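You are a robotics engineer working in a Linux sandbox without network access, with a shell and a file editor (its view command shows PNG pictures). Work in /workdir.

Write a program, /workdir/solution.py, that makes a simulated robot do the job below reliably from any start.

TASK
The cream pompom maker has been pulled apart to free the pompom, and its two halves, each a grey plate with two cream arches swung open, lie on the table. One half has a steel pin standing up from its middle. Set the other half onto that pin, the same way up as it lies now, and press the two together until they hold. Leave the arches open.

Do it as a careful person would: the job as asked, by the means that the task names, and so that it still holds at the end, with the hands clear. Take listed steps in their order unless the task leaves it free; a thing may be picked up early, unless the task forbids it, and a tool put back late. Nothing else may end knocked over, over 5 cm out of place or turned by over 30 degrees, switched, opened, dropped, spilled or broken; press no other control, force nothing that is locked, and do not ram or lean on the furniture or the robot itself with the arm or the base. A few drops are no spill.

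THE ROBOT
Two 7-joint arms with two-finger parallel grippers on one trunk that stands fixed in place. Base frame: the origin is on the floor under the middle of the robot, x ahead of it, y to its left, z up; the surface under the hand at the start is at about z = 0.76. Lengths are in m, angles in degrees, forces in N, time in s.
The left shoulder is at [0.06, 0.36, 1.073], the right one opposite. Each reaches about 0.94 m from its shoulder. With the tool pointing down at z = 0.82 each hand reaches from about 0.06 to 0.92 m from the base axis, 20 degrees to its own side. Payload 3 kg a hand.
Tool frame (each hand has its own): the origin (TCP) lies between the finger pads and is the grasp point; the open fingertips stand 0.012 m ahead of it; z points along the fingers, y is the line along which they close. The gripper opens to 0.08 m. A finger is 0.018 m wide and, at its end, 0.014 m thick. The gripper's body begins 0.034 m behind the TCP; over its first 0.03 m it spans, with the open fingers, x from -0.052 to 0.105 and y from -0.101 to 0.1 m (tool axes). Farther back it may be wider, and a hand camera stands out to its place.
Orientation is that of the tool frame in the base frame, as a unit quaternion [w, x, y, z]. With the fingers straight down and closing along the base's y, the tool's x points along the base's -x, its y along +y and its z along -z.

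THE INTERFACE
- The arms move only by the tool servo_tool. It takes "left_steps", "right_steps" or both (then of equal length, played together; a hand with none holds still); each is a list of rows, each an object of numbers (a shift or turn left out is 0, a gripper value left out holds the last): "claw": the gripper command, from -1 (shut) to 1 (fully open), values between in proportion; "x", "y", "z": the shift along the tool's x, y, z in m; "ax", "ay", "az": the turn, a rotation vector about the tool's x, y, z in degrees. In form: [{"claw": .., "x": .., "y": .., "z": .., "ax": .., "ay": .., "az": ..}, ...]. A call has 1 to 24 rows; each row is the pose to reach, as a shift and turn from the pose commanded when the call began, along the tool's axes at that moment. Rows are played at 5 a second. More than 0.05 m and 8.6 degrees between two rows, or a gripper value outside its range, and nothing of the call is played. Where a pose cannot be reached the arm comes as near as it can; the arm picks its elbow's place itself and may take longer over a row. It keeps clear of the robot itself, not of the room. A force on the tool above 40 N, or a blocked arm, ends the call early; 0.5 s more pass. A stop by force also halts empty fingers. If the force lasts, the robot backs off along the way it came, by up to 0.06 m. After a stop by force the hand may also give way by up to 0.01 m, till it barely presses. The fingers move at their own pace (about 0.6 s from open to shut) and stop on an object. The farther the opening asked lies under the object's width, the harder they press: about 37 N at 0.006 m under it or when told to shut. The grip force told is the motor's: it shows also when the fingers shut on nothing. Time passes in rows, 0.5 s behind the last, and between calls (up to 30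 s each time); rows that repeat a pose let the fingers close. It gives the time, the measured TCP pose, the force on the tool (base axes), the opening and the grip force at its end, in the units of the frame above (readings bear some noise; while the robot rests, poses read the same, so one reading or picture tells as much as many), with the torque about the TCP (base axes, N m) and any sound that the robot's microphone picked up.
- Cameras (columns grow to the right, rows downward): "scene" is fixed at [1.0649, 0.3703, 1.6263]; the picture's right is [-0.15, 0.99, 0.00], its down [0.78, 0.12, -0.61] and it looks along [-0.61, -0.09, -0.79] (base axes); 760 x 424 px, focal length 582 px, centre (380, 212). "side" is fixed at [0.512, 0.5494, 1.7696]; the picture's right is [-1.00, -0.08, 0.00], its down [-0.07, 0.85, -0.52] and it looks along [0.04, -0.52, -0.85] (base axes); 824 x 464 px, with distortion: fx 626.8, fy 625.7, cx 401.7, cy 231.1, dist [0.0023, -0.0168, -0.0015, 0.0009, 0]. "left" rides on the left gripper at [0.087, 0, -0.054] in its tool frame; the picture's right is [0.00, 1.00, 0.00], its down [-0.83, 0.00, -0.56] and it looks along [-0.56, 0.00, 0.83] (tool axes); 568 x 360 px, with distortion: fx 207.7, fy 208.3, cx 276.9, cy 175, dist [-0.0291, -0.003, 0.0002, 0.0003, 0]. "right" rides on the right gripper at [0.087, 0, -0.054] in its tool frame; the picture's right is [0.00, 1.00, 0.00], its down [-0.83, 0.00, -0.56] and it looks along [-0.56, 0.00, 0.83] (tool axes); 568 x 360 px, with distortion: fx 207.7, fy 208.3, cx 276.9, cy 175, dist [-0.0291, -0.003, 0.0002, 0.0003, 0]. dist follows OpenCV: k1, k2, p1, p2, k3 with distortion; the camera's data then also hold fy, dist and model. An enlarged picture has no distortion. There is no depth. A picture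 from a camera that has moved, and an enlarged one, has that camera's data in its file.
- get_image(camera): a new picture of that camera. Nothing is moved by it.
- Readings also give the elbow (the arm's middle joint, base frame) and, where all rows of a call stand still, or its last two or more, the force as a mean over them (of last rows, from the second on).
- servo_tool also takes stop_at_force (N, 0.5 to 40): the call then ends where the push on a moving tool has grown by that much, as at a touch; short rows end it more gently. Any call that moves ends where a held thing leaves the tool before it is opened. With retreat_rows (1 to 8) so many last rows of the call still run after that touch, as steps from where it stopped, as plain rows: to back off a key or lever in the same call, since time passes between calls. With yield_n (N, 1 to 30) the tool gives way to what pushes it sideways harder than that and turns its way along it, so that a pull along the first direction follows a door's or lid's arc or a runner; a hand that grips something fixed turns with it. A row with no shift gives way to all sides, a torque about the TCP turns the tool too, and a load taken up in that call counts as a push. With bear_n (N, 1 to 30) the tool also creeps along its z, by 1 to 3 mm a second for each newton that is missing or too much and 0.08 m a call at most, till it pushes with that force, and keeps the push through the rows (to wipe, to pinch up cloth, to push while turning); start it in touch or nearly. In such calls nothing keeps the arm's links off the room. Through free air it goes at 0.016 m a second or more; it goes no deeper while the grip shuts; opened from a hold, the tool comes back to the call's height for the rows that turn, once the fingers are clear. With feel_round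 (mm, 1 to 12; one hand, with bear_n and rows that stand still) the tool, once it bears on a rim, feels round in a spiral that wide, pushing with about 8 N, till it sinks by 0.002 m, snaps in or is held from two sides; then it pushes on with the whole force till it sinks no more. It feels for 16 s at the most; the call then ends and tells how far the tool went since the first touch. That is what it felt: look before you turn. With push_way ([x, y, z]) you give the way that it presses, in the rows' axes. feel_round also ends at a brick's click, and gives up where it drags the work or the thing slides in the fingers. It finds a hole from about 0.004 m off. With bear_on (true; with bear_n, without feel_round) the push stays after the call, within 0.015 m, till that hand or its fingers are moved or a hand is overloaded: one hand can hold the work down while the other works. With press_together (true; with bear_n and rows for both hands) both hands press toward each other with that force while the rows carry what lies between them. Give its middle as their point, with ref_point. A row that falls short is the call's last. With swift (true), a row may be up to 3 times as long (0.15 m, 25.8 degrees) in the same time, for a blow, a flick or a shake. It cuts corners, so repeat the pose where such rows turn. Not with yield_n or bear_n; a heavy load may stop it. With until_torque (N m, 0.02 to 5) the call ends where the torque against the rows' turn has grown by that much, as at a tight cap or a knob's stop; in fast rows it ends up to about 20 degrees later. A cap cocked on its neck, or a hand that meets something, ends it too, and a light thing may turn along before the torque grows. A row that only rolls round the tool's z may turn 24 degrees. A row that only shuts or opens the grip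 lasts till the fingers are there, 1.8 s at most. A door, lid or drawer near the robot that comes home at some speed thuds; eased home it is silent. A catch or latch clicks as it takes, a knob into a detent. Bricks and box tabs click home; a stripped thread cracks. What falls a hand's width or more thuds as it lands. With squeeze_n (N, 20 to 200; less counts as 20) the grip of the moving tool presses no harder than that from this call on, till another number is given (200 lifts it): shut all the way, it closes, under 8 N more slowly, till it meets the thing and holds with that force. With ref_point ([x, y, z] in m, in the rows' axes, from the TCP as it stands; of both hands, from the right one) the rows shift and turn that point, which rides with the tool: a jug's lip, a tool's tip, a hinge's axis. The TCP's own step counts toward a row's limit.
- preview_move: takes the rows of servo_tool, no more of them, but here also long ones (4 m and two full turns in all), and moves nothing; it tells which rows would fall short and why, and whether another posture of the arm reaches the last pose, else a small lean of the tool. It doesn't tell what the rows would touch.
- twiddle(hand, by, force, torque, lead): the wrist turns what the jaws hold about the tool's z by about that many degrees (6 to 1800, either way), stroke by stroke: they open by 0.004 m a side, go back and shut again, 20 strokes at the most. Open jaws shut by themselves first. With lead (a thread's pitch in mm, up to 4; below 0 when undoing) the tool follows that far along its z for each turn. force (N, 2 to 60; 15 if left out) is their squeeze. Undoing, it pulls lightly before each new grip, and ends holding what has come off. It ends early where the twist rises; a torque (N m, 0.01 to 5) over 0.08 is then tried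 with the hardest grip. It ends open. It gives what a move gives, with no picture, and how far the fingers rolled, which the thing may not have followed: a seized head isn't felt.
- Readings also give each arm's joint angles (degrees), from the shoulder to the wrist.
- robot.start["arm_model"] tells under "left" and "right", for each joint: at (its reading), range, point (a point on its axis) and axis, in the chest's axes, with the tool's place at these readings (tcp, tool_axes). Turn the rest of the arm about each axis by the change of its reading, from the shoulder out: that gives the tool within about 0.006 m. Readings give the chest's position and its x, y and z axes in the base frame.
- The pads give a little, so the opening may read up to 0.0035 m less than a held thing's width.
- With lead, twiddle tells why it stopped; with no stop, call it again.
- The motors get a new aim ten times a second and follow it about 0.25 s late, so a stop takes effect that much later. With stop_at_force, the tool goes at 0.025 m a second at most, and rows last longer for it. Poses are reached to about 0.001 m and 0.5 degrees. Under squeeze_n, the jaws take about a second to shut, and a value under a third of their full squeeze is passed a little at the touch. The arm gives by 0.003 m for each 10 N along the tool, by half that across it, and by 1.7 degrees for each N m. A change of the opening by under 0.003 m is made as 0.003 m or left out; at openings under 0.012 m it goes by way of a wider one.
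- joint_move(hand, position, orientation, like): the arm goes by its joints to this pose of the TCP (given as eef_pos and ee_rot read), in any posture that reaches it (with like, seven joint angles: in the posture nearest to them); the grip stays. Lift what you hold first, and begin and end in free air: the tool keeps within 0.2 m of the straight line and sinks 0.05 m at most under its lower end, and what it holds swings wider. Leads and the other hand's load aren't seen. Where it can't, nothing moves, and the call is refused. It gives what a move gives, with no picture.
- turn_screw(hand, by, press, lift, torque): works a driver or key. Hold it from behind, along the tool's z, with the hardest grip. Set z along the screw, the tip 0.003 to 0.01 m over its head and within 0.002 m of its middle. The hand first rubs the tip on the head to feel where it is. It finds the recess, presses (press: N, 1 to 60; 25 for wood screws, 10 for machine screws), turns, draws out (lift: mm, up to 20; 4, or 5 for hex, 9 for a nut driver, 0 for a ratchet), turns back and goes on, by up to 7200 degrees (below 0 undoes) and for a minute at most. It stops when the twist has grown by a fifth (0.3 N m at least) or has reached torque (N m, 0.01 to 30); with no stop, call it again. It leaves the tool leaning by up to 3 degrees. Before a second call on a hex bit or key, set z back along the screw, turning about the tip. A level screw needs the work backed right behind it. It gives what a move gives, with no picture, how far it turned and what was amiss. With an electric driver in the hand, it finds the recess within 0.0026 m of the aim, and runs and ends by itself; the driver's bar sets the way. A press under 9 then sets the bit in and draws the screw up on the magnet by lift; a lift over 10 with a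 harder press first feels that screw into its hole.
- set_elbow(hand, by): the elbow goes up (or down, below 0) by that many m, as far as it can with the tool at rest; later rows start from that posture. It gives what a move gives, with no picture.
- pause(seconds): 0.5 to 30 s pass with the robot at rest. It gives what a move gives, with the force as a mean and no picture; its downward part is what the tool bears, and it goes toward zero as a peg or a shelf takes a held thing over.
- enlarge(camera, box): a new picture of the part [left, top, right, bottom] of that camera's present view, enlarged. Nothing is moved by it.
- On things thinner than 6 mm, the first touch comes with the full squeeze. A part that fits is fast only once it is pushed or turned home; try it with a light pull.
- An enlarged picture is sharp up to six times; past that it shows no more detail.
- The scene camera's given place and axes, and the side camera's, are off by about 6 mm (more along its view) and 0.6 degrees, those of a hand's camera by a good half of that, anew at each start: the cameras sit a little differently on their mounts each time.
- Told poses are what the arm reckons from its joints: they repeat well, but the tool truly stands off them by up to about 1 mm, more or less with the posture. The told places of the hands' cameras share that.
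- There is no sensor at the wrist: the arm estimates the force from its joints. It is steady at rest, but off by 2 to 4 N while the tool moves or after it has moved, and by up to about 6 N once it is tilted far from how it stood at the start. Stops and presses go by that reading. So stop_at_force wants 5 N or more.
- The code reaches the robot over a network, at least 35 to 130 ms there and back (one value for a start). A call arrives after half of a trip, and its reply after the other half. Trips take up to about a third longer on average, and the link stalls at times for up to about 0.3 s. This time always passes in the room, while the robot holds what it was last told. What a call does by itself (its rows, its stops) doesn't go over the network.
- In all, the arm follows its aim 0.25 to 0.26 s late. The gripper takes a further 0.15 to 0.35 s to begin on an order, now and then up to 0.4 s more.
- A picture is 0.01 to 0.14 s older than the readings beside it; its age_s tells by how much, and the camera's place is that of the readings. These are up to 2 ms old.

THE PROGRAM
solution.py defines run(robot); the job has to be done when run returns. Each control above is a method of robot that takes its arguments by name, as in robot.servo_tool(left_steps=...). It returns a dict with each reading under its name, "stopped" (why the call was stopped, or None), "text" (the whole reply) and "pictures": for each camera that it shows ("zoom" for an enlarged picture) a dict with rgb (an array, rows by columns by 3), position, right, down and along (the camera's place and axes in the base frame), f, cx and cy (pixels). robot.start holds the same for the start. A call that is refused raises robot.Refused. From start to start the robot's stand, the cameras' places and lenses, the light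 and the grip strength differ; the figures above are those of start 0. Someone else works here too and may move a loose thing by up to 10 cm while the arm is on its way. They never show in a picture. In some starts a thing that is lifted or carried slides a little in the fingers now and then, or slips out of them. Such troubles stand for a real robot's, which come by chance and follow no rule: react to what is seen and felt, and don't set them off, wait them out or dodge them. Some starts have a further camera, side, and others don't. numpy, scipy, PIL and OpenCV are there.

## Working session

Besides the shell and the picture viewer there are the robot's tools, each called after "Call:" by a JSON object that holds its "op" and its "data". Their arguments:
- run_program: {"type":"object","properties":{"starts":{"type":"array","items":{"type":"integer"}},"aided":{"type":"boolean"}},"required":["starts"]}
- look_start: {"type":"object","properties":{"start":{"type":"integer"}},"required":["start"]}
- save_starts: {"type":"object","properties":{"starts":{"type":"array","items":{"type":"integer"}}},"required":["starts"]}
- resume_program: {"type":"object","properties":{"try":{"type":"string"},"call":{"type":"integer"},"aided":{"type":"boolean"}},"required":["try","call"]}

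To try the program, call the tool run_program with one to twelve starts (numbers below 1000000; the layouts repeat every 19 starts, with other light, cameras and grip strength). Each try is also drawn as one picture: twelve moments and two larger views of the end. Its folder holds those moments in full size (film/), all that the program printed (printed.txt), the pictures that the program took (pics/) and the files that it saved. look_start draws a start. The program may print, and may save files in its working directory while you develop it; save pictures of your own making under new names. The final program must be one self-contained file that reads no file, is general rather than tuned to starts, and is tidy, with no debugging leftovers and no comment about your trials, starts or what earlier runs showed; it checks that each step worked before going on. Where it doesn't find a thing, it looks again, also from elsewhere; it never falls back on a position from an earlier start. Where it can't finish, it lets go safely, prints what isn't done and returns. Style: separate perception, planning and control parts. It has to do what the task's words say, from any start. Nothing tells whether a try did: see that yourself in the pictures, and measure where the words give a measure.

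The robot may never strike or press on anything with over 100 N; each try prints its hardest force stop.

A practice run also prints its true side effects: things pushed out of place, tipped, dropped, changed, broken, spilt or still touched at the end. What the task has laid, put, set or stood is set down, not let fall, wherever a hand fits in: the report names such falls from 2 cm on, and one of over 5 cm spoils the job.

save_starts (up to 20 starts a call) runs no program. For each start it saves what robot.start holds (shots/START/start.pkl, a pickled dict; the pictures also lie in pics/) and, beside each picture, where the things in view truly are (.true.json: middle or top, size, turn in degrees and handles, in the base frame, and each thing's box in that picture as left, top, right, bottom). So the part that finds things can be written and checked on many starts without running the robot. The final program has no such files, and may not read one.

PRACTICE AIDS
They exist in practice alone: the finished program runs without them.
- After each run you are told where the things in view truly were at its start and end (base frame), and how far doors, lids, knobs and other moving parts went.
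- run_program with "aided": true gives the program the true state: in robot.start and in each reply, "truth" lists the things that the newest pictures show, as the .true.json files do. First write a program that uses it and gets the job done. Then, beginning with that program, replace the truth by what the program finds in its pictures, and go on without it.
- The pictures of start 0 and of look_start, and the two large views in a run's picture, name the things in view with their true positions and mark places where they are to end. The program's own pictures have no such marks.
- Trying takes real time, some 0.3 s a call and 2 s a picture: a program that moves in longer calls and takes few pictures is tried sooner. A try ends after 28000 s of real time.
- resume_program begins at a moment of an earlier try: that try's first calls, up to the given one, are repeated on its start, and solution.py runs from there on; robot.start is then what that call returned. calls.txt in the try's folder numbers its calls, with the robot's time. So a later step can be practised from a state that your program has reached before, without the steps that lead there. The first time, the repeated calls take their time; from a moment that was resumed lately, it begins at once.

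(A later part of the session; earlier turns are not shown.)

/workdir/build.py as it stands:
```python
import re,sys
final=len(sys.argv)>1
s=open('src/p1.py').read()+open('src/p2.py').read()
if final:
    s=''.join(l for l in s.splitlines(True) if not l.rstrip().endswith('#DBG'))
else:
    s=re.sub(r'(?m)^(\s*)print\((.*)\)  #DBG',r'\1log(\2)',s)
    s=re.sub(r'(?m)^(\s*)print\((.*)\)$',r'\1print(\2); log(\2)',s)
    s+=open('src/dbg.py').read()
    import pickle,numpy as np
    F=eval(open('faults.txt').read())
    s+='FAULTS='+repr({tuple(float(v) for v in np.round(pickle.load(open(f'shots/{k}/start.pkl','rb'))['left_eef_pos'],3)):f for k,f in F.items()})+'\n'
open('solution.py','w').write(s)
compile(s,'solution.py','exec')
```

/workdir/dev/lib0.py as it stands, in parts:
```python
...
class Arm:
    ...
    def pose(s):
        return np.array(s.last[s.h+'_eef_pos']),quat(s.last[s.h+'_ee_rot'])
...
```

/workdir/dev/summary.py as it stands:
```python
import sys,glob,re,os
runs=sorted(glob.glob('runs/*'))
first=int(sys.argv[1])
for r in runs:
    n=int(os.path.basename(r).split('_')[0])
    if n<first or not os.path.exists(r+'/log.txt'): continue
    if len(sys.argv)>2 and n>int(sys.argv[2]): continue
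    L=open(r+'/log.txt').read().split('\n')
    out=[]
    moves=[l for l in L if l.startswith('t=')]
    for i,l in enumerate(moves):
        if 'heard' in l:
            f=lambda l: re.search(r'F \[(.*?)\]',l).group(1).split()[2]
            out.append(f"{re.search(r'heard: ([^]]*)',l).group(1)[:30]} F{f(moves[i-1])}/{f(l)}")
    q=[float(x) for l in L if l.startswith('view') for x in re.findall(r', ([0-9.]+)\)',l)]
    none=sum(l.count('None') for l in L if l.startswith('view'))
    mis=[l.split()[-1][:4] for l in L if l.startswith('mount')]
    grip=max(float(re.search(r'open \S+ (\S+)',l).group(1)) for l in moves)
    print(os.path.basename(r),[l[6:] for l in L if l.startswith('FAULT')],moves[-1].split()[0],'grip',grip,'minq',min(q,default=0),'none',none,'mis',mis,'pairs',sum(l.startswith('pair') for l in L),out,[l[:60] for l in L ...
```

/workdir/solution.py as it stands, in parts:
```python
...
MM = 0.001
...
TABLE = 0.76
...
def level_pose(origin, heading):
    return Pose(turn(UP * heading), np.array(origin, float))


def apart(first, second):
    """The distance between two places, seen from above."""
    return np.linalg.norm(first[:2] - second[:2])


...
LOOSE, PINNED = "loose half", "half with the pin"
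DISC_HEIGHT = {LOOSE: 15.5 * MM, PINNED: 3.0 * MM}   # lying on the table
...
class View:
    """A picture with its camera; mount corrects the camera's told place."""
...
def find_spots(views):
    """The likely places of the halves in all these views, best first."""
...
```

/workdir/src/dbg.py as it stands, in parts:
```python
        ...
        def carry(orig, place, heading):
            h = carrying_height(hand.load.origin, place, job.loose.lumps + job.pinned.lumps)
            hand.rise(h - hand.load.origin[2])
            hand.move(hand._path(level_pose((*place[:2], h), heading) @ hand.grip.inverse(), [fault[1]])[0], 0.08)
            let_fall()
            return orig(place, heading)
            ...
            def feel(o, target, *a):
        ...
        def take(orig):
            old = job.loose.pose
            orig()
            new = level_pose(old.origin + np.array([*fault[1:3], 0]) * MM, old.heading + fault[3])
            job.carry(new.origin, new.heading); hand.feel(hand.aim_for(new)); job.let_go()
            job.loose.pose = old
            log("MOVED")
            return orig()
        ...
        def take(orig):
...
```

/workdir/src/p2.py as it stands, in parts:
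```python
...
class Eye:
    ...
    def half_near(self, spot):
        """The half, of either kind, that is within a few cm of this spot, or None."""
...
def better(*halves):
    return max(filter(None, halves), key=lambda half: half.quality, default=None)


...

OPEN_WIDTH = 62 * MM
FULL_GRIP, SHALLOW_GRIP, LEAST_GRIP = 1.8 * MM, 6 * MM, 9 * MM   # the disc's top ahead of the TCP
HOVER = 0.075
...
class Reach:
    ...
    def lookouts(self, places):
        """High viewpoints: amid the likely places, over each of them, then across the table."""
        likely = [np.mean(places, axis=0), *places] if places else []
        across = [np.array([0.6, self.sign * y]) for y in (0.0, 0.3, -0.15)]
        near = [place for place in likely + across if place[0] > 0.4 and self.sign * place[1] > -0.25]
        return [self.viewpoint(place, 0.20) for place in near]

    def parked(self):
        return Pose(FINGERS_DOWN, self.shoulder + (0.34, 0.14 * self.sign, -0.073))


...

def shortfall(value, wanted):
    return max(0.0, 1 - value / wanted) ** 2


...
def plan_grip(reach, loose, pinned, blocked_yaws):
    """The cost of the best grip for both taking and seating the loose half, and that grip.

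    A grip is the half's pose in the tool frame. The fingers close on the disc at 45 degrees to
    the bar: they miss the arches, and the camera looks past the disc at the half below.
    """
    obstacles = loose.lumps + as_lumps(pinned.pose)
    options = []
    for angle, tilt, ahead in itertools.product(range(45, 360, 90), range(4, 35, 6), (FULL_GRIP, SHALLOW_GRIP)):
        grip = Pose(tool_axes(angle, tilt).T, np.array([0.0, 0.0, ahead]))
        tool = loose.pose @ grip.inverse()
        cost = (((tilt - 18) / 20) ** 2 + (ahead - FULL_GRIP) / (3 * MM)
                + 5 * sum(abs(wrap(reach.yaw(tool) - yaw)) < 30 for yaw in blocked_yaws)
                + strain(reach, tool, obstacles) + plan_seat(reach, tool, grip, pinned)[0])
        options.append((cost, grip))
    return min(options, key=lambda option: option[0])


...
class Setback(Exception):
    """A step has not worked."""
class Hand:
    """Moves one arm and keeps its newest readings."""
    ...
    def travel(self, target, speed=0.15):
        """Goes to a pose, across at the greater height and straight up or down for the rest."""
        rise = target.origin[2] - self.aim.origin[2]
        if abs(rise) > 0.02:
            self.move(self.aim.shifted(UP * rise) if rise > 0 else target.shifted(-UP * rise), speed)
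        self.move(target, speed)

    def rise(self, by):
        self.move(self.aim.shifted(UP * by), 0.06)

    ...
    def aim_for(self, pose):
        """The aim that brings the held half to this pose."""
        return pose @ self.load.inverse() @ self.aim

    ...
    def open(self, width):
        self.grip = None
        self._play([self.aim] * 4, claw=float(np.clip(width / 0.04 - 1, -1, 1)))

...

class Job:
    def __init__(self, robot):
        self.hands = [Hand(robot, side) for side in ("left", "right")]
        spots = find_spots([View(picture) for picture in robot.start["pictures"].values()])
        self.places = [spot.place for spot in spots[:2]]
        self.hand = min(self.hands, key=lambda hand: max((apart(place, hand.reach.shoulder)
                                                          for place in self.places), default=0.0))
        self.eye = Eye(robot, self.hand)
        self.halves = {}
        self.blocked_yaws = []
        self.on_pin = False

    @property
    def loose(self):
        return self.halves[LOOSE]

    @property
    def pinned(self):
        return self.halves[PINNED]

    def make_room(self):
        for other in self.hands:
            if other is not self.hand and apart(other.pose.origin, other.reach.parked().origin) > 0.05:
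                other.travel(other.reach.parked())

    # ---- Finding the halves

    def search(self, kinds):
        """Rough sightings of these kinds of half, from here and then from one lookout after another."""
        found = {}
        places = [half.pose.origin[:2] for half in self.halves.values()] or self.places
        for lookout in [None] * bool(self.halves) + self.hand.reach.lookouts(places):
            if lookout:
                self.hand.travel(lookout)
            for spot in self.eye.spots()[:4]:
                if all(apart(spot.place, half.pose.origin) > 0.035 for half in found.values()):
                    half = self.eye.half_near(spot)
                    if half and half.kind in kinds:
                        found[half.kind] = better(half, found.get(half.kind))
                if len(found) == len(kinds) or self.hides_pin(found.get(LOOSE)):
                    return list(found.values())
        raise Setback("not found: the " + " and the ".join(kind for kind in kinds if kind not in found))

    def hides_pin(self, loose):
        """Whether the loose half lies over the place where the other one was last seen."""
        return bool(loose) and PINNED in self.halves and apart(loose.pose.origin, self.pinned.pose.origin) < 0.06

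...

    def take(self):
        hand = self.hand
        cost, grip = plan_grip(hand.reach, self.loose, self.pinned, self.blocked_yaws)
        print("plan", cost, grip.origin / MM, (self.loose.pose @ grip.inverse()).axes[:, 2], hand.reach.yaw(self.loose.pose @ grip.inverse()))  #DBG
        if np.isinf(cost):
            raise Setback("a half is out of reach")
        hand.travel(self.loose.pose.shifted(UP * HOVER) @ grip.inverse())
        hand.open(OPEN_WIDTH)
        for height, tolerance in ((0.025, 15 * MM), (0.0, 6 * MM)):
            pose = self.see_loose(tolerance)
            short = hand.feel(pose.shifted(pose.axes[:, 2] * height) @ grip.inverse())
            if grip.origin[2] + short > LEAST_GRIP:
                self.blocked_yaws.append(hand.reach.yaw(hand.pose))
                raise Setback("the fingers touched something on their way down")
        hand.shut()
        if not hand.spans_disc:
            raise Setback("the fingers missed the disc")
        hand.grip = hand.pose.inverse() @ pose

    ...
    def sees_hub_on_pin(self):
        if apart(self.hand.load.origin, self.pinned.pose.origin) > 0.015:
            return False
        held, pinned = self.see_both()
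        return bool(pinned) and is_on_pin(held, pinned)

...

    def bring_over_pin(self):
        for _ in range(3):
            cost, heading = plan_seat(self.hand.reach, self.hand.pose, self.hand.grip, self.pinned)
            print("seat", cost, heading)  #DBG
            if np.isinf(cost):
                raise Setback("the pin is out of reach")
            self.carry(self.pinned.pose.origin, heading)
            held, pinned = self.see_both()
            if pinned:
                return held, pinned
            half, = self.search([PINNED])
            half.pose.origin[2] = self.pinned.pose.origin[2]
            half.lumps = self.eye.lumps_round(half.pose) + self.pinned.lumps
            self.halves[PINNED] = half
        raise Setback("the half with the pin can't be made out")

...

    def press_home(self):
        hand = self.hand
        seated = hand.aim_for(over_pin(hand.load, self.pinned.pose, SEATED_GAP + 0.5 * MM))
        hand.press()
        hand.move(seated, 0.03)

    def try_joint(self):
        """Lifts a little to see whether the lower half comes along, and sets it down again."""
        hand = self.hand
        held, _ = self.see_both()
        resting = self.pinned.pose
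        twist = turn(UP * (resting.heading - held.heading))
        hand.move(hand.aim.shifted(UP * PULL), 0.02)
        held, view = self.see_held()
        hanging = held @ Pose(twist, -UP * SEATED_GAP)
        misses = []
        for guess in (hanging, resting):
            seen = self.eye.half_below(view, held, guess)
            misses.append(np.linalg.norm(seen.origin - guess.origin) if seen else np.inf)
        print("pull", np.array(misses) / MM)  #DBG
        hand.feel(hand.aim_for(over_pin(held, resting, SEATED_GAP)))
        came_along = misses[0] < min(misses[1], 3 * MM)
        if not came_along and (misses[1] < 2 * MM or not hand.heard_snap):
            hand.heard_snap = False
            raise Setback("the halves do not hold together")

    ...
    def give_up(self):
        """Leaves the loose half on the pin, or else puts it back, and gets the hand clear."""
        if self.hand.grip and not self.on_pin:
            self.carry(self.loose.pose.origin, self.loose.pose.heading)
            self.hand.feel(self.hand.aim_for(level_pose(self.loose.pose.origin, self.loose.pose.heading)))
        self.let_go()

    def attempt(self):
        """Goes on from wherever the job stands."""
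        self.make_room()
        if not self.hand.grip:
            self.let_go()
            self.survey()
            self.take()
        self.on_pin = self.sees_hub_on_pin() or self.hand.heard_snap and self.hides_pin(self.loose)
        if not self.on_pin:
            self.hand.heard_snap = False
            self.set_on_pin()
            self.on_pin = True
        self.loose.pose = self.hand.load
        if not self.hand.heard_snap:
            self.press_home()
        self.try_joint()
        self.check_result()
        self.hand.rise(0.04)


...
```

Call:
{"op": "run_program", "data": {"starts": [29,35]}}

```text
start 29: the program ran to its end; ended at 84 s after 56 calls; force stops 0; side effects: none; picture: runs/021_start29/film.png
truly, at the start (base frame, m): cream first upper arch middle [0.655, -0.173, 0.765], turned to 172.0 degrees (shut 0.0, open 180.0); loose yarn middle [0.757, -0.371, 0.773]; pompom maker half middle [0.65, -0.09, 0.768], turned -90.0 degrees; pompom maker half middle [0.65, 0.41, 0.785], turned -78.0 degrees; red first upper arch middle [0.644, 0.405, 0.782], turned to 0.0 degrees (shut 0.0, open 180.0); red second upper arch middle [0.656, 0.415, 0.782], turned to -0.0 degrees (shut 0.0, open 180.0); red first lower arch middle [0.644, 0.405, 0.771], turned to 0.0 degrees (shut 0.0, open 180.0); red second lower arch middle [0.656, 0.415, 0.771], turned to -0.0 degrees (shut 0.0, open 180.0); cream second lower arch middle [0.689, 0.11, 0.772], turned to 168.0 degrees (shut 0.0, open 180.0); pompom maker middle [0.65, 0.41, 0.768], turned -78.0 degrees; pompom tie middle [0.769, 0.355, 0.764]; index card middle [0.625, -0.505, 0.761], turned -87.0 degrees; cream second upper arch middle [0.647, -0.007, 0.765],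 turned to 168.0 degrees (shut 0.0, open 180.0); pompom maker middle [0.772, 0.114, 0.768], turned 1.0 degrees; pompom middle [0.796, 0.402, 0.78]; pompom middle [0.759, 0.048, 0.786]
truly, at the end (base frame, m): pompom maker half middle [0.772, 0.114, 0.785], turned 0.0 degrees; pompom middle [0.759, 0.048, 0.786]; pompom maker middle [0.772, 0.114, 0.768], turned 0.0 degrees; cream second upper arch middle [0.689, 0.111, 0.781], turned to 168.0 degrees (shut 0.0, open 180.0); cream first upper arch middle [0.855, 0.12, 0.781], turned to 172.0 degrees (shut 0.0, open 180.0); cream second lower arch middle [0.689, 0.112, 0.772], turned to 168.0 degrees (shut 0.0, open 180.0); cream first lower arch middle [0.855, 0.12, 0.772], turned to 172.0 degrees (shut 0.0, open 180.0); long pompom tie middle [0.809, 0.044, 0.765]; short pompom tie middle [0.805, 0.044, 0.763]; yarn snippet middle [0.808, 0.198, 0.761], turned -98.0 degrees; pompom hanging loop middle [0.775, -0.001, 0.765]; pompom tie middle [0.769, 0.355, 0.764]; cereal bowl middle [1.02, 0.04, 0.794], turned -90.0 degrees; pompom middle [0.796, 0.402, 0.78]; index card middle [0.625, -0.505, 0.761], turned -87.0 degrees; pompom maker half middle [0.65, 0.41, 0.785], turned -78.0 degrees
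truly, parts that move: cream first upper arch turns from 0 (shut) to 180 (open) degrees: 172 at the start, 172 to 172 on the way, 172 at the end; red first upper arch turns from 0 (shut) to 180 (open) degrees: 0 at the start, 0 to 0 on the way, 0 at the end; red second upper arch turns from 0 (shut) to 180 (open) degrees: -0 at the start, -0 to -0 on the way, -0 at the end; red first lower arch turns from 0 (shut) to 180 (open) degrees: 0 at the start, 0 to 0 on the way, 0 at the end; red second lower arch turns from 0 (shut) to 180 (open) degrees: -0 at the start, -0 to -0 on the way, -0 at the end; cream second lower arch turns from 0 (shut) to 180 (open) degrees: 168 at the start, 168 to 168 on the way, 168 at the end; cream second upper arch turns from 0 (shut) to 180 (open) degrees: 168 at the start, 168 to 168 on the way, 168 at the end; orange first upper arch turns from 0 (shut) to 180 (open) degrees: 0 at the start, 0 to 0 on the way, 0 at the end
Done: the halves are pressed together and hold.

start 35: the program ran to its end; ended at 92 s after 63 calls; force stops 0; side effects: none; picture: runs/021_start35/film.png
truly, at the start (base frame, m): cream first upper arch middle [0.705, -0.173, 0.765], turned to 172.0 degrees (shut 0.0, open 180.0); pompom maker half middle [0.7, -0.09, 0.768], turned -90.0 degrees; cream second lower arch middle [0.739, 0.11, 0.772], turned to 168.0 degrees (shut 0.0, open 180.0); pompom maker half middle [0.7, 0.41, 0.785], turned -78.0 degrees; red first upper arch middle [0.694, 0.405, 0.782], turned to 0.0 degrees (shut 0.0, open 180.0); red first lower arch middle [0.694, 0.405, 0.771], turned to 0.0 degrees (shut 0.0, open 180.0); red second upper arch middle [0.706, 0.415, 0.782], turned to -0.0 degrees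 (shut 0.0, open 180.0); red second lower arch middle [0.706, 0.415, 0.771], turned to -0.0 degrees (shut 0.0, open 180.0); pompom maker middle [0.7, 0.41, 0.768], turned -78.0 degrees; cream second upper arch middle [0.697, -0.007, 0.765], turned to 168.0 degrees (shut 0.0, open 180.0); pompom maker middle [0.822, 0.114, 0.768], turned 1.0 degrees; pompom middle [0.809, 0.048, 0.786]; pompom tie middle [0.818, 0.355, 0.764]; loose yarn middle [0.807, -0.371, 0.773]; pompom middle [0.846, 0.402, 0.78]; pompom hanging loop middle [0.825, -0.001, 0.765]
truly, at the end (base frame, m): pompom maker half middle [0.821, 0.116, 0.785], turned 1.0 degrees; pompom middle [0.809, 0.048, 0.786]; pompom maker middle [0.821, 0.116, 0.768], turned -1.0 degrees; cream second upper arch middle [0.738, 0.112, 0.781], turned to 168.0 degrees (shut 0.0, open 180.0); cream first upper arch middle [0.904, 0.122, 0.781], turned to 172.0 degrees (shut 0.0, open 180.0); cream second lower arch middle [0.738, 0.114, 0.772], turned to 168.0 degrees (shut 0.0, open 180.0); cream first lower arch middle [0.904, 0.12, 0.772], turned to 172.0 degrees (shut 0.0, open 180.0); long pompom tie middle [0.859, 0.044, 0.765]; short pompom tie middle [0.855, 0.044, 0.763]; yarn snippet middle [0.858, 0.198, 0.761], turned -98.0 degrees; pompom hanging loop middle [0.825, -0.001, 0.765]; pompom tie middle [0.818, 0.355, 0.764]; cereal bowl middle [1.07, 0.04, 0.794], turned -90.0 degrees; pompom middle [0.846, 0.402, 0.78]; pompom maker half middle [0.7, 0.41, 0.785], turned -78.0 degrees; red first upper arch middle [0.694, 0.405, 0.782], turned to 0.0 degrees (shut 0.0, open 180.0)
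truly, parts that move: cream first upper arch turns from 0 (shut) to 180 (open) degrees: 172 at the start, 172 to 172 on the way, 172 at the end; cream second lower arch turns from 0 (shut) to 180 (open) degrees: 168 at the start, 168 to 168 on the way, 168 at the end; red first upper arch turns from 0 (shut) to 180 (open) degrees: 0 at the start, 0 to 0 on the way, 0 at the end; red first lower arch turns from 0 (shut) to 180 (open) degrees: 0 at the start, 0 to 0 on the way, 0 at the end; red second upper arch turns from 0 (shut) to 180 (open) degrees: -0 at the start, -0 to -0 on the way, -0 at the end; red second lower arch turns from 0 (shut) to 180 (open) degrees: -0 at the start, -0 to -0 on the way, -0 at the end; cream second upper arch turns from 0 (shut) to 180 (open) degrees: 168 at the start, 168 to 168 on the way, 168 at the end; cream first lower arch turns from 0 (shut) to 180 (open) degrees: 172 at the start, 172 to 172 on the way, 172 at the end
Done: the halves are pressed together and hold.
```

```bash
cd /workdir && python3 dev/summary.py 21 | cut -c1-250; grep -h '^pair' runs/021_start29/log.txt | cut -c1-150; grep -h '^pair' runs/021_start35/log.txt | cut -c1-150
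```

```text
021_start29 ["('soft', 20)"] t=84.2 grip 19.1 minq 0.69 none 0 mis ['1.58'] pairs 5 ["snap' F25.6/26.3"] ['Done: the halves are pressed together and hold.']
021_start35 ["('soft', 25)"] t=92.3 grip 23.2 minq 0.63 none 0 mis ['1.69'] pairs 7 ["snap' F26.1/27.9"] ['Done: the halves are pressed together and hold.']
pair [ 0.1 -1.3 88.5] off 1.37 slant [-0.2  0.2] twist -0.4 grip [-0.7  1.1  2.3] low [773.3 113.8 762.7]
pair [ 0.7 -0.1 49.3] off 0.62 slant [ 0.2 -0.2] twist -0.4 grip [-0.9  0.9  2.3] low [772.9 113.7 762.6]
pair [ 0.2  0.6 41.8] off 0.6 slant [-0.2  0.1] twist 0.5 grip [-0.4  0.9  2. ] low [773.1 113.6 762.6]
pair [-0.4 -0.1 32.6] off 0.35 slant [-0.2  0. ] twist 0.1 grip [-0.5  0.8  1.9] low [773.1 113.6 762.6]
pair [ 0.3 -0.4 30.2] off 0.37 slant [ 0.1 -0.6] twist 0.0 grip [-0.6  0.8  1.8] low [772.8 113.9 762.7]
pair [-0.9 -0.1 89.8] off 0.88 slant [-0.2  0.6] twist -0.5 grip [-0.3 -0.3  2. ] low [820.4 113.1 762.5]
pair [ 0.3 -0.1 49.1] off 0.31 slant [0.2 0.2] twist -0.2 grip [-0.4 -0.9  1.9] low [820.2 113.2 762.5]
pair [ 0.5  0.5 41.5] off 0.73 slant [ 0.3 -0.6] twist -0.0 grip [-0.6 -0.7  1.9] low [820.2 113.2 762.5]
pair [-0.5 -0.3 45.6] off 0.52 slant [-0.2  0.1] twist -0.2 grip [-0.8 -0.4  1.9] low [820.1 112.9 762.5]
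pair [-0.2 -0.1 41.9] off 0.21 slant [-0.2  0.1] twist -0.1 grip [-0.6 -0.2  1.9] low [820.1 112.9 762.5]
pair [-0.2 -0.4 32.8] off 0.41 slant [-0.2  0. ] twist -0.7 grip [-0.8 -0.6  1.9] low [820.6 113.7 762.5]
pair [ 1.1 -0.2 31.5] off 1.06 slant [ 0.3 -1.3] twist 1.3 grip [-0.3 -0.1  0.6] low [819.2 113.8 762.6]
```

```bash
cd /workdir && python3 - <<'EOF'
p=open('src/p2.py').read()
def rep(a,b):
    global p
    assert p.count(a)==1,(p.count(a),a)
    p=p.replace(a,b)

rep('''OPEN_WIDTH = 62 * MM
''','''OPEN_WIDTH, RELEASE_WIDTH = 62 * MM, 58 * MM
''')
rep('''def shortfall(value, wanted):
''','''def shortfall(value, wanted):
    """A cost that grows as the value falls below the wanted one."""
''')
rep('''    the bar: they miss the arches, and the camera looks past the disc at the half below.
''','''    the bar: they miss the arches, and the camera looks past the disc at the half below.
    Yaws at which the fingers have met something are avoided.
''')
rep('''class Job:
    def __init__(self, robot):
        self.hands = [Hand(robot, side) for side in ("left", "right")]
        spots = find_spots([View(picture) for picture in robot.start["pictures"].values()])
        self.places = [spot.place for spot in spots[:2]]
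        self.hand = min(self.hands, key=lambda hand: max((apart(place, hand.reach.shoulder)
                                                          for place in self.places), default=0.0))
''','''class Job:
    """The steps of the job and what is known so far. A step that has not worked raises Setback."""

    def __init__(self, robot):
        spots = find_spots([View(picture) for picture in robot.start["pictures"].values()])
        self.likely_places = [spot.place for spot in spots[:2]]

        def stretch(hand):
            return max((apart(place, hand.reach.shoulder) for place in self.likely_places), default=0.0)

        self.hand, self.idle_hand = sorted((Hand(robot, "left"), Hand(robot, "right")), key=stretch)
''')
rep('''        for other in self.hands:
            if other is not self.hand and apart(other.pose.origin, other.reach.parked().origin) > 0.05:
                other.travel(other.reach.parked())
''','''        parked = self.idle_hand.reach.parked()
        if apart(self.idle_hand.pose.origin, parked.origin) > 0.05:
            self.idle_hand.travel(parked)
''')
rep('''    def search(self, kinds):
        """Rough sightings of these kinds of half, from here and then from one lookout after another."""
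        found = {}
        places = [half.pose.origin[:2] for half in self.halves.values()] or self.places
        for lookout in [None] * bool(self.halves) + self.hand.reach.lookouts(places):
            if lookout:
                self.hand.travel(lookout)
            for spot in self.eye.spots()[:4]:
                if all(apart(spot.place, half.pose.origin) > 0.035 for half in found.values()):
                    half = self.eye.half_near(spot)
                    if half and half.kind in kinds:
                        found[half.kind] = better(half, found.get(half.kind))
                if len(found) == len(kinds) or self.hides_pin(found.get(LOOSE)):
                    return list(found.values())
''','''    def look_round(self):
        """Yields likely spots: from here if the hand is over the work, then from one lookout after another."""
        known_places = [half.pose.origin[:2] for half in self.halves.values()]
        if known_places:
            yield from self.eye.spots()[:4]
        for lookout in self.hand.reach.lookouts(known_places or self.likely_places):
            self.hand.travel(lookout)
            yield from self.eye.spots()[:4]

    def search(self, kinds):
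        """Rough sightings of these kinds of half."""
        found = {}
        for spot in self.look_round():
            if all(apart(spot.place, half.pose.origin) > 0.035 for half in found.values()):
                half = self.eye.half_near(spot)
                if half and half.kind in kinds:
                    found[half.kind] = better(half, found.get(half.kind))
            if len(found) == len(kinds) or self.hides_pin(found.get(LOOSE)):
                return list(found.values())
''')
rep('''    def take(self):
''','''    def take(self):
        """Comes down on the loose half in stages, looking before each, and grips its disc."""
''')
rep('''    def bring_over_pin(self):
''','''    def bring_over_pin(self):
        """Carries the held half over the other one, and looks for that anew if it has gone."""
''')
rep('''    def press_home(self):
''','''    def press_home(self):
        """Presses, then eases off again."""
''')
rep('''        came_along = misses[0] < min(misses[1], 3 * MM)
        if not came_along and (misses[1] < 2 * MM or not hand.heard_snap):
''','''        came_along, stayed = misses[0] < min(misses[1], 3 * MM), misses[1] < 2 * MM
        if not came_along and (stayed or not hand.heard_snap):
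''')
rep('''        hand = self.hand
        if hand.pose.origin[2] < TABLE + 0.12:
            hand.open(OPEN_WIDTH - 4 * MM if hand.grip or hand.spans_disc else OPEN_WIDTH)
            hand.rise(HOVER)

    def check_result(self):
''','''        """Opens the fingers and lifts them off the work, unless they are well above it."""
        if self.hand.pose.origin[2] < TABLE + 0.12:
            self.hand.open(RELEASE_WIDTH)
            self.hand.rise(HOVER)

    def check_result(self):
        """Lets go and looks whether the upper half stays level and in its place."""
''')
rep('''            self.carry(self.loose.pose.origin, self.loose.pose.heading)
            self.hand.feel(self.hand.aim_for(level_pose(self.loose.pose.origin, self.loose.pose.heading)))
''','''            lying = level_pose((*self.loose.pose.origin[:2], TABLE + DISC_HEIGHT[LOOSE]), self.loose.pose.heading)
            self.carry(lying.origin, lying.heading)
            self.hand.feel(self.hand.aim_for(lying))
''')
rep('''    def attempt(self):
''','''    # ---- All in order

    def attempt(self):
''')
rep('''        self.on_pin = self.sees_hub_on_pin() or self.hand.heard_snap and self.hides_pin(self.loose)
''','''        may_be_joined = self.hand.heard_snap and self.hides_pin(self.loose)
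        self.on_pin = self.sees_hub_on_pin() or may_be_joined
''')
open('src/p2.py','w').write(p)
EOF
cat >> src/dbg.py <<'EOF'
    if kind == "never":
        def fail():
            job.bring_over_pin()
            raise Setback("injected")
        job.set_on_pin = fail
EOF
python3 build.py final && awk 'length>120{print FILENAME": "FNR": "length}' solution.py; grep -n -E 'debug|log\(|DBG' solution.py; wc -l solution.py; python3 -m pyflakes solution.py 2>&1 | head; python3 - <<'EOF'
import re,ast
s=open('/workdir/solution.py').read()
t=ast.parse(s)
names=[n.name for n in ast.walk(t) if isinstance(n,(ast.FunctionDef,ast.ClassDef))]+[x.id for n in ast.walk(t) if isinstance(n,ast.Assign) for tg in n.targets for x in ast.walk(tg) if isinstance(x,ast.Name) and x.id.isupper()]+[x.attr for n in ast.walk(t) if isinstance(n,ast.Assign) for tg in n.targets for x in ast.walk(tg) if isinstance(x,ast.Attribute)]
print([n for n in set(names) if len(re.findall(r'\b'+n+r'\b',s))<2])
EOF
echo "{3:('never',),4:('pin',60,50,-20),12:('drop',0.55),14:('drop',0.85)}" > faults.txt && python3 build.py
```

```text
198:    red, green, blue = np.moveaxis(np.log((smooth + 4) / (wood + 4.0)), 2, 0) * seen
1081 solution.py
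python3.13: No module named pyflakes
['__matmul__']
```

Call:
{"op": "run_program", "data": {"starts": [3,4,12,14]}}

```text
start 3: the program ran to its end; ended at 85 s after 58 calls; force stops 0; side effects: none; picture: runs/022_start3/film.png
truly, at the start (base frame, m): cream second lower arch middle [0.639, 0.16, 0.772], turned to 168.0 degrees (shut 0.0, open 180.0); cream first upper arch middle [0.605, -0.123, 0.765], turned to 172.0 degrees (shut 0.0, open 180.0); pompom maker half middle [0.6, -0.04, 0.768], turned -90.0 degrees; pompom maker middle [0.722, 0.164, 0.768], turned 1.0 degrees; pompom middle [0.709, 0.098, 0.786]; yarn snippet middle [0.67, 0.4, 0.761], turned 4.0 degrees; pompom maker half middle [0.6, 0.46, 0.785], turned -78.0 degrees; red first upper arch middle [0.594, 0.455, 0.782], turned to 0.0 degrees (shut 0.0, open 180.0); red first lower arch middle [0.594, 0.455, 0.771], turned to 0.0 degrees (shut 0.0, open 180.0); red second upper arch middle [0.606, 0.465, 0.782], turned to -0.0 degrees (shut 0.0, open 180.0); cream second upper arch middle [0.597, 0.043, 0.765], turned to 168.0 degrees (shut 0.0, open 180.0); pompom tie middle [0.719, 0.405, 0.764]; red second lower arch middle [0.606, 0.465, 0.771], turned to -0.0 degrees (shut 0.0, open 180.0); pompom maker middle [0.6, 0.46, 0.768], turned -78.0 degrees; loose yarn middle [0.707, -0.321, 0.773]; cream first lower arch middle [0.805, 0.171, 0.772], turned to 172.0 degrees (shut 0.0, open 180.0)
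truly, at the end (base frame, m): cream pompom maker pin middle [0.722, 0.164, 0.781], turned to -0.0 degrees (shut 0.0, open 360.0); pompom maker half middle [0.598, -0.039, 0.768], turned -92.0 degrees; cream first upper arch middle [0.601, -0.122, 0.765], turned to 171.4 degrees (shut 0.0, open 180.0); cream second upper arch middle [0.598, 0.044, 0.765], turned to 167.7 degrees (shut 0.0, open 180.0); pompom hanging loop middle [0.725, 0.049, 0.765]; pompom middle [0.709, 0.098, 0.786]; cream second lower arch middle [0.639, 0.16, 0.772], turned to 168.0 degrees (shut 0.0, open 180.0); short pompom tie middle [0.755, 0.094, 0.763]; long pompom tie middle [0.759, 0.094, 0.765]; pompom maker middle [0.722, 0.164, 0.768], turned 1.0 degrees; index card middle [0.575, -0.455, 0.761], turned -87.0 degrees; cream first lower arch middle [0.805, 0.171, 0.772], turned to 172.0 degrees (shut 0.0, open 180.0); loose yarn middle [0.707, -0.321, 0.773]; ink pad middle [0.615, -0.6, 0.768], turned -90.0 degrees; yarn snippet middle [0.758, 0.248, 0.761], turned -98.0 degrees; rubber stamp middle [0.68, -0.495, 0.798], turned -84.0 degrees
truly, parts that move: cream second lower arch turns from 0 (shut) to 180 (open) degrees: 168 at the start, 168 to 168 on the way, 168 at the end; cream first upper arch turns from 0 (shut) to 180 (open) degrees: 172 at the start, 171.4 to 172 on the way, 171.4 at the end; red first upper arch turns from 0 (shut) to 180 (open) degrees: 0 at the start, 0 to 0 on the way, 0 at the end; red first lower arch turns from 0 (shut) to 180 (open) degrees: 0 at the start, 0 to 0 on the way, 0 at the end; red second upper arch turns from 0 (shut) to 180 (open) degrees: -0 at the start, -0 to -0 on the way, -0 at the end; cream second upper arch turns from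 0 (shut) to 180 (open) degrees: 168 at the start, 167.7 to 168 on the way, 167.7 at the end; red second lower arch turns from 0 (shut) to 180 (open) degrees: -0 at the start, -0 to -0 on the way, -0 at the end; cream first lower arch turns from 0 (shut) to 180 (open) degrees: 172 at the start, 172 to 172 on the way, 172 at the end
Setback: injected.
Setback: injected.
Setback: injected.
Setback: injected.
Setback: injected.
Setback: injected.
Setback: injected.
Setback: injected.
Not done: the halves are not known to be pressed together.

start 4: the program ran to its end; ended at 114 s after 72 calls; force stops 0; side effects: none; picture: runs/022_start4/film.png
truly, at the start (base frame, m): cream second lower arch middle [0.689, 0.11, 0.772], turned to 168.0 degrees (shut 0.0, open 180.0); pompom maker half middle [0.65, 0.41, 0.785], turned -78.0 degrees; red first upper arch middle [0.644, 0.405, 0.782], turned to 0.0 degrees (shut 0.0, open 180.0); red first lower arch middle [0.644, 0.405, 0.771], turned to 0.0 degrees (shut 0.0, open 180.0); red second upper arch middle [0.656, 0.415, 0.782], turned to -0.0 degrees (shut 0.0, open 180.0); pompom maker middle [0.772, 0.114, 0.768], turned 1.0 degrees; red second lower arch middle [0.656, 0.415, 0.771], turned to -0.0 degrees (shut 0.0, open 180.0); pompom middle [0.759, 0.048, 0.786]; pompom maker middle [0.65, 0.41, 0.768], turned -78.0 degrees; pompom tie middle [0.769, 0.355, 0.764]; cream first upper arch middle [0.655, -0.173, 0.765], turned to 172.0 degrees (shut 0.0, open 180.0); pompom maker half middle [0.65, -0.09, 0.768], turned -90.0 degrees; cream second upper arch middle [0.647, -0.007, 0.765], turned to 168.0 degrees (shut 0.0, open 180.0); pompom middle [0.796, 0.402, 0.78]; cream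 first lower arch middle [0.855, 0.121, 0.772], turned to 172.0 degrees (shut 0.0, open 180.0); short pompom tie middle [0.805, 0.044, 0.763]
truly, at the end (base frame, m): pompom maker half middle [0.831, 0.163, 0.785], turned -19.0 degrees; pompom maker middle [0.831, 0.163, 0.768], turned -18.0 degrees; cream second upper arch middle [0.751, 0.187, 0.781], turned to 168.0 degrees (shut 0.0, open 180.0); cream first upper arch middle [0.911, 0.142, 0.781], turned to 172.0 degrees (shut 0.0, open 180.0); yarn snippet middle [0.808, 0.198, 0.761], turned -98.0 degrees; cream second lower arch middle [0.751, 0.187, 0.772], turned to 168.0 degrees (shut 0.0, open 180.0); cream first lower arch middle [0.911, 0.142, 0.772], turned to 172.0 degrees (shut 0.0, open 180.0); pompom middle [0.768, 0.062, 0.788]; long pompom tie middle [0.813, 0.044, 0.762]; short pompom tie middle [0.806, 0.044, 0.762]; pompom hanging loop middle [0.795, 0.022, 0.774]; pompom tie middle [0.769, 0.355, 0.764]; cereal bowl middle [1.02, 0.04, 0.794], turned -90.0 degrees; yarn snippet middle [0.72, 0.35, 0.761], turned 4.0 degrees; pompom middle [0.796, 0.402, 0.78]; pompom middle [0.909, 0.411, 0.792]
truly, parts that move: cream second lower arch turns from 0 (shut) to 180 (open) degrees: 168 at the start, 168 to 168 on the way, 168 at the end; red first upper arch turns from 0 (shut) to 180 (open) degrees: 0 at the start, 0 to 0 on the way, 0 at the end; red first lower arch turns from 0 (shut) to 180 (open) degrees: 0 at the start, 0 to 0 on the way, 0 at the end; red second upper arch turns from 0 (shut) to 180 (open) degrees: -0 at the start, -0 to -0 on the way, -0 at the end; red second lower arch turns from 0 (shut) to 180 (open) degrees: -0 at the start, -0 to -0 on the way, -0 at the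 end; cream first upper arch turns from 0 (shut) to 180 (open) degrees: 172 at the start, 172 to 172 on the way, 172 at the end; cream second upper arch turns from 0 (shut) to 180 (open) degrees: 168 at the start, 168 to 168 on the way, 168 at the end; cream first lower arch turns from 0 (shut) to 180 (open) degrees: 172 at the start, 172 to 172 on the way, 172 at the end
Done: the halves are pressed together and hold.

start 12: the program ran to its end; ended at 132 s after 82 calls; force stops 0; side effects: none; picture: runs/022_start12/film.png
truly, at the start (base frame, m): cream first upper arch middle [0.605, -0.123, 0.765], turned to 172.0 degrees (shut 0.0, open 180.0); pompom maker half middle [0.6, -0.04, 0.768], turned -90.0 degrees; cream second upper arch middle [0.597, 0.043, 0.765], turned to 168.0 degrees (shut 0.0, open 180.0); cream second lower arch middle [0.639, 0.16, 0.772], turned to 168.0 degrees (shut 0.0, open 180.0); loose yarn middle [0.707, -0.321, 0.773]; pompom middle [0.709, 0.098, 0.786]; pompom maker half middle [0.6, 0.46, 0.785], turned -78.0 degrees; red first upper arch middle [0.594, 0.455, 0.782], turned to 0.0 degrees (shut 0.0, open 180.0); pompom hanging loop middle [0.725, 0.049, 0.765]; pompom maker middle [0.722, 0.164, 0.768], turned 1.0 degrees; red first lower arch middle [0.594, 0.455, 0.771], turned to 0.0 degrees (shut 0.0, open 180.0); red second upper arch middle [0.606, 0.465, 0.782], turned to -0.0 degrees (shut 0.0, open 180.0); red second lower arch middle [0.606, 0.465, 0.771], turned to -0.0 degrees (shut 0.0, open 180.0); pompom maker middle [0.6, 0.46, 0.768], turned -78.0 degrees; index card middle [0.575, -0.455, 0.761], turned -87.0 degrees; short pompom tie middle [0.755, 0.094, 0.763]
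truly, at the end (base frame, m): cream pompom maker pin middle [0.722, 0.165, 0.781], turned to 0.3 degrees (shut 0.0, open 360.0); pompom maker half middle [0.722, 0.165, 0.785], turned 1.0 degrees; pompom middle [0.712, 0.1, 0.786]; pompom maker middle [0.722, 0.165, 0.768], turned 0.0 degrees; cream second upper arch middle [0.639, 0.163, 0.781], turned to 164.9 degrees (shut 0.0, open 180.0); cream first upper arch middle [0.803, 0.177, 0.781], turned to 180.0 degrees (shut 0.0, open 180.0); cream second lower arch middle [0.639, 0.162, 0.772], turned to 167.8 degrees (shut 0.0, open 180.0); cream first lower arch middle [0.805, 0.171, 0.772], turned to 172.1 degrees (shut 0.0, open 180.0); long pompom tie middle [0.761, 0.094, 0.765]; short pompom tie middle [0.757, 0.094, 0.763]; yarn snippet middle [0.758, 0.248, 0.761], turned -98.0 degrees; pompom hanging loop middle [0.727, 0.051, 0.765]; pompom tie middle [0.719, 0.405, 0.764]; yarn snippet middle [0.67, 0.4, 0.761], turned 4.0 degrees; cereal bowl middle [0.97, 0.09, 0.794], turned -90.0 degrees; index card middle [0.575, -0.455, 0.761], turned -87.0 degrees
truly, parts that move: cream first upper arch turns from 0 (shut) to 180 (open) degrees: 172 at the start, 172 to 180 on the way, 180 at the end; cream second upper arch turns from 0 (shut) to 180 (open) degrees: 168 at the start, 164.9 to 168 on the way, 164.9 at the end; cream second lower arch turns from 0 (shut) to 180 (open) degrees: 168 at the start, 167.8 to 168 on the way, 167.8 at the end; red first upper arch turns from 0 (shut) to 180 (open) degrees: 0 at the start, 0 to 0 on the way, 0 at the end; red first lower arch turns from 0 (shut) to 180 (open) degrees: 0 at the start, 0 to 0 on the way, 0 at the end; red second upper arch turns from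 0 (shut) to 180 (open) degrees: -0 at the start, -0 to -0 on the way, -0 at the end; red second lower arch turns from 0 (shut) to 180 (open) degrees: -0 at the start, -0 to -0 on the way, -0 at the end; yarn winder spindle turns from 0 (shut) to 360 (open) degrees: 0 at the start, 0 to 0 on the way, 0 at the end
Setback: the half has slipped out of the fingers.
Done: the halves are pressed together and hold.

start 14: the program ran to its end; ended at 115 s after 82 calls; force stops 0; side effects: none; picture: runs/022_start14/film.png
truly, at the start (base frame, m): cream first upper arch middle [0.705, -0.173, 0.765], turned to 172.0 degrees (shut 0.0, open 180.0); pompom maker half middle [0.7, -0.09, 0.768], turned -90.0 degrees; cream second upper arch middle [0.697, -0.007, 0.765], turned to 168.0 degrees (shut 0.0, open 180.0); cream second lower arch middle [0.739, 0.11, 0.772], turned to 168.0 degrees (shut 0.0, open 180.0); red first upper arch middle [0.694, 0.405, 0.782], turned to 0.0 degrees (shut 0.0, open 180.0); pompom maker half middle [0.7, 0.41, 0.785], turned -78.0 degrees; red first lower arch middle [0.694, 0.405, 0.771], turned to 0.0 degrees (shut 0.0, open 180.0); red second upper arch middle [0.706, 0.415, 0.782], turned to -0.0 degrees (shut 0.0, open 180.0); pompom maker middle [0.7, 0.41, 0.768], turned -78.0 degrees; red second lower arch middle [0.706, 0.415, 0.771], turned to -0.0 degrees (shut 0.0, open 180.0); index card middle [0.675, -0.505, 0.761], turned -87.0 degrees; loose yarn middle [0.807, -0.371, 0.773]; pompom middle [0.809, 0.048, 0.786]; pompom maker middle [0.822, 0.114, 0.768], turned 1.0 degrees; pompom tie middle [0.818, 0.355, 0.764]
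truly, at the end (base frame, m): pompom maker half middle [0.822, 0.115, 0.785], turned 0.0 degrees; pompom middle [0.808, 0.044, 0.786]; pompom maker middle [0.822, 0.115, 0.768], turned -4.0 degrees; cream second upper arch middle [0.739, 0.108, 0.781], turned to 173.9 degrees (shut 0.0, open 180.0); cream first upper arch middle [0.905, 0.12, 0.781], turned to 171.7 degrees (shut 0.0, open 180.0); cream second lower arch middle [0.739, 0.12, 0.772], turned to 166.0 degrees (shut 0.0, open 180.0); cream first lower arch middle [0.905, 0.115, 0.772], turned to 172.5 degrees (shut 0.0, open 180.0); long pompom tie middle [0.857, 0.045, 0.765]; short pompom tie middle [0.853, 0.044, 0.763]; yarn snippet middle [0.858, 0.198, 0.761], turned -98.0 degrees; pompom hanging loop middle [0.826, -0.003, 0.765]; pompom tie middle [0.818, 0.355, 0.764]; yarn snippet middle [0.77, 0.35, 0.761], turned 4.0 degrees; cereal bowl middle [1.07, 0.04, 0.794], turned -90.0 degrees; pompom middle [0.846, 0.402, 0.78]; pompom maker half middle [0.7, 0.41, 0.785], turned -78.0 degrees
truly, parts that move: cream first upper arch turns from 0 (shut) to 180 (open) degrees: 172 at the start, 171.7 to 172 on the way, 171.7 at the end; cream second upper arch turns from 0 (shut) to 180 (open) degrees: 168 at the start, 168 to 173.9 on the way, 173.9 at the end; cream second lower arch turns from 0 (shut) to 180 (open) degrees: 168 at the start, 166 to 168 on the way, 166 at the end; red first upper arch turns from 0 (shut) to 180 (open) degrees: 0 at the start, 0 to 0 on the way, 0 at the end; red first lower arch turns from 0 (shut) to 180 (open) degrees: 0 at the start, 0 to 0 on the way, 0 at the end; red second upper arch turns from 0 (shut) to 180 (open) degrees: -0 at the start, -0 to -0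 on the way, -0 at the end; red second lower arch turns from 0 (shut) to 180 (open) degrees: -0 at the start, -0 to -0 on the way, -0 at the end; cream first lower arch turns from 0 (shut) to 180 (open) degrees: 172 at the start, 172 to 172.5 on the way, 172.5 at the end
Setback: the half has slipped out of the fingers.
Done: the halves are pressed together and hold.
```

```bash
cd /workdir && python3 build.py final && grep -n -i -E 'debug|DBG|FAULT|pickle|imwrite|[^.]open\(' solution.py; wc -l solution.py; md5sum solution.py; cp solution.py src/final_candidate.py; ls runs | tail -4
```

```text
405:    lumps: list = field(default_factory=list)
544:    return max(filter(None, halves), key=lambda half: half.quality, default=None)
795:    def open(self, width):
819:            return max((apart(place, hand.reach.shoulder) for place in self.likely_places), default=0.0)
1081 solution.py
2cec4b03dbe8b2873003b8beb4c4f587  solution.py
022_start12
022_start14
022_start3
022_start4
```

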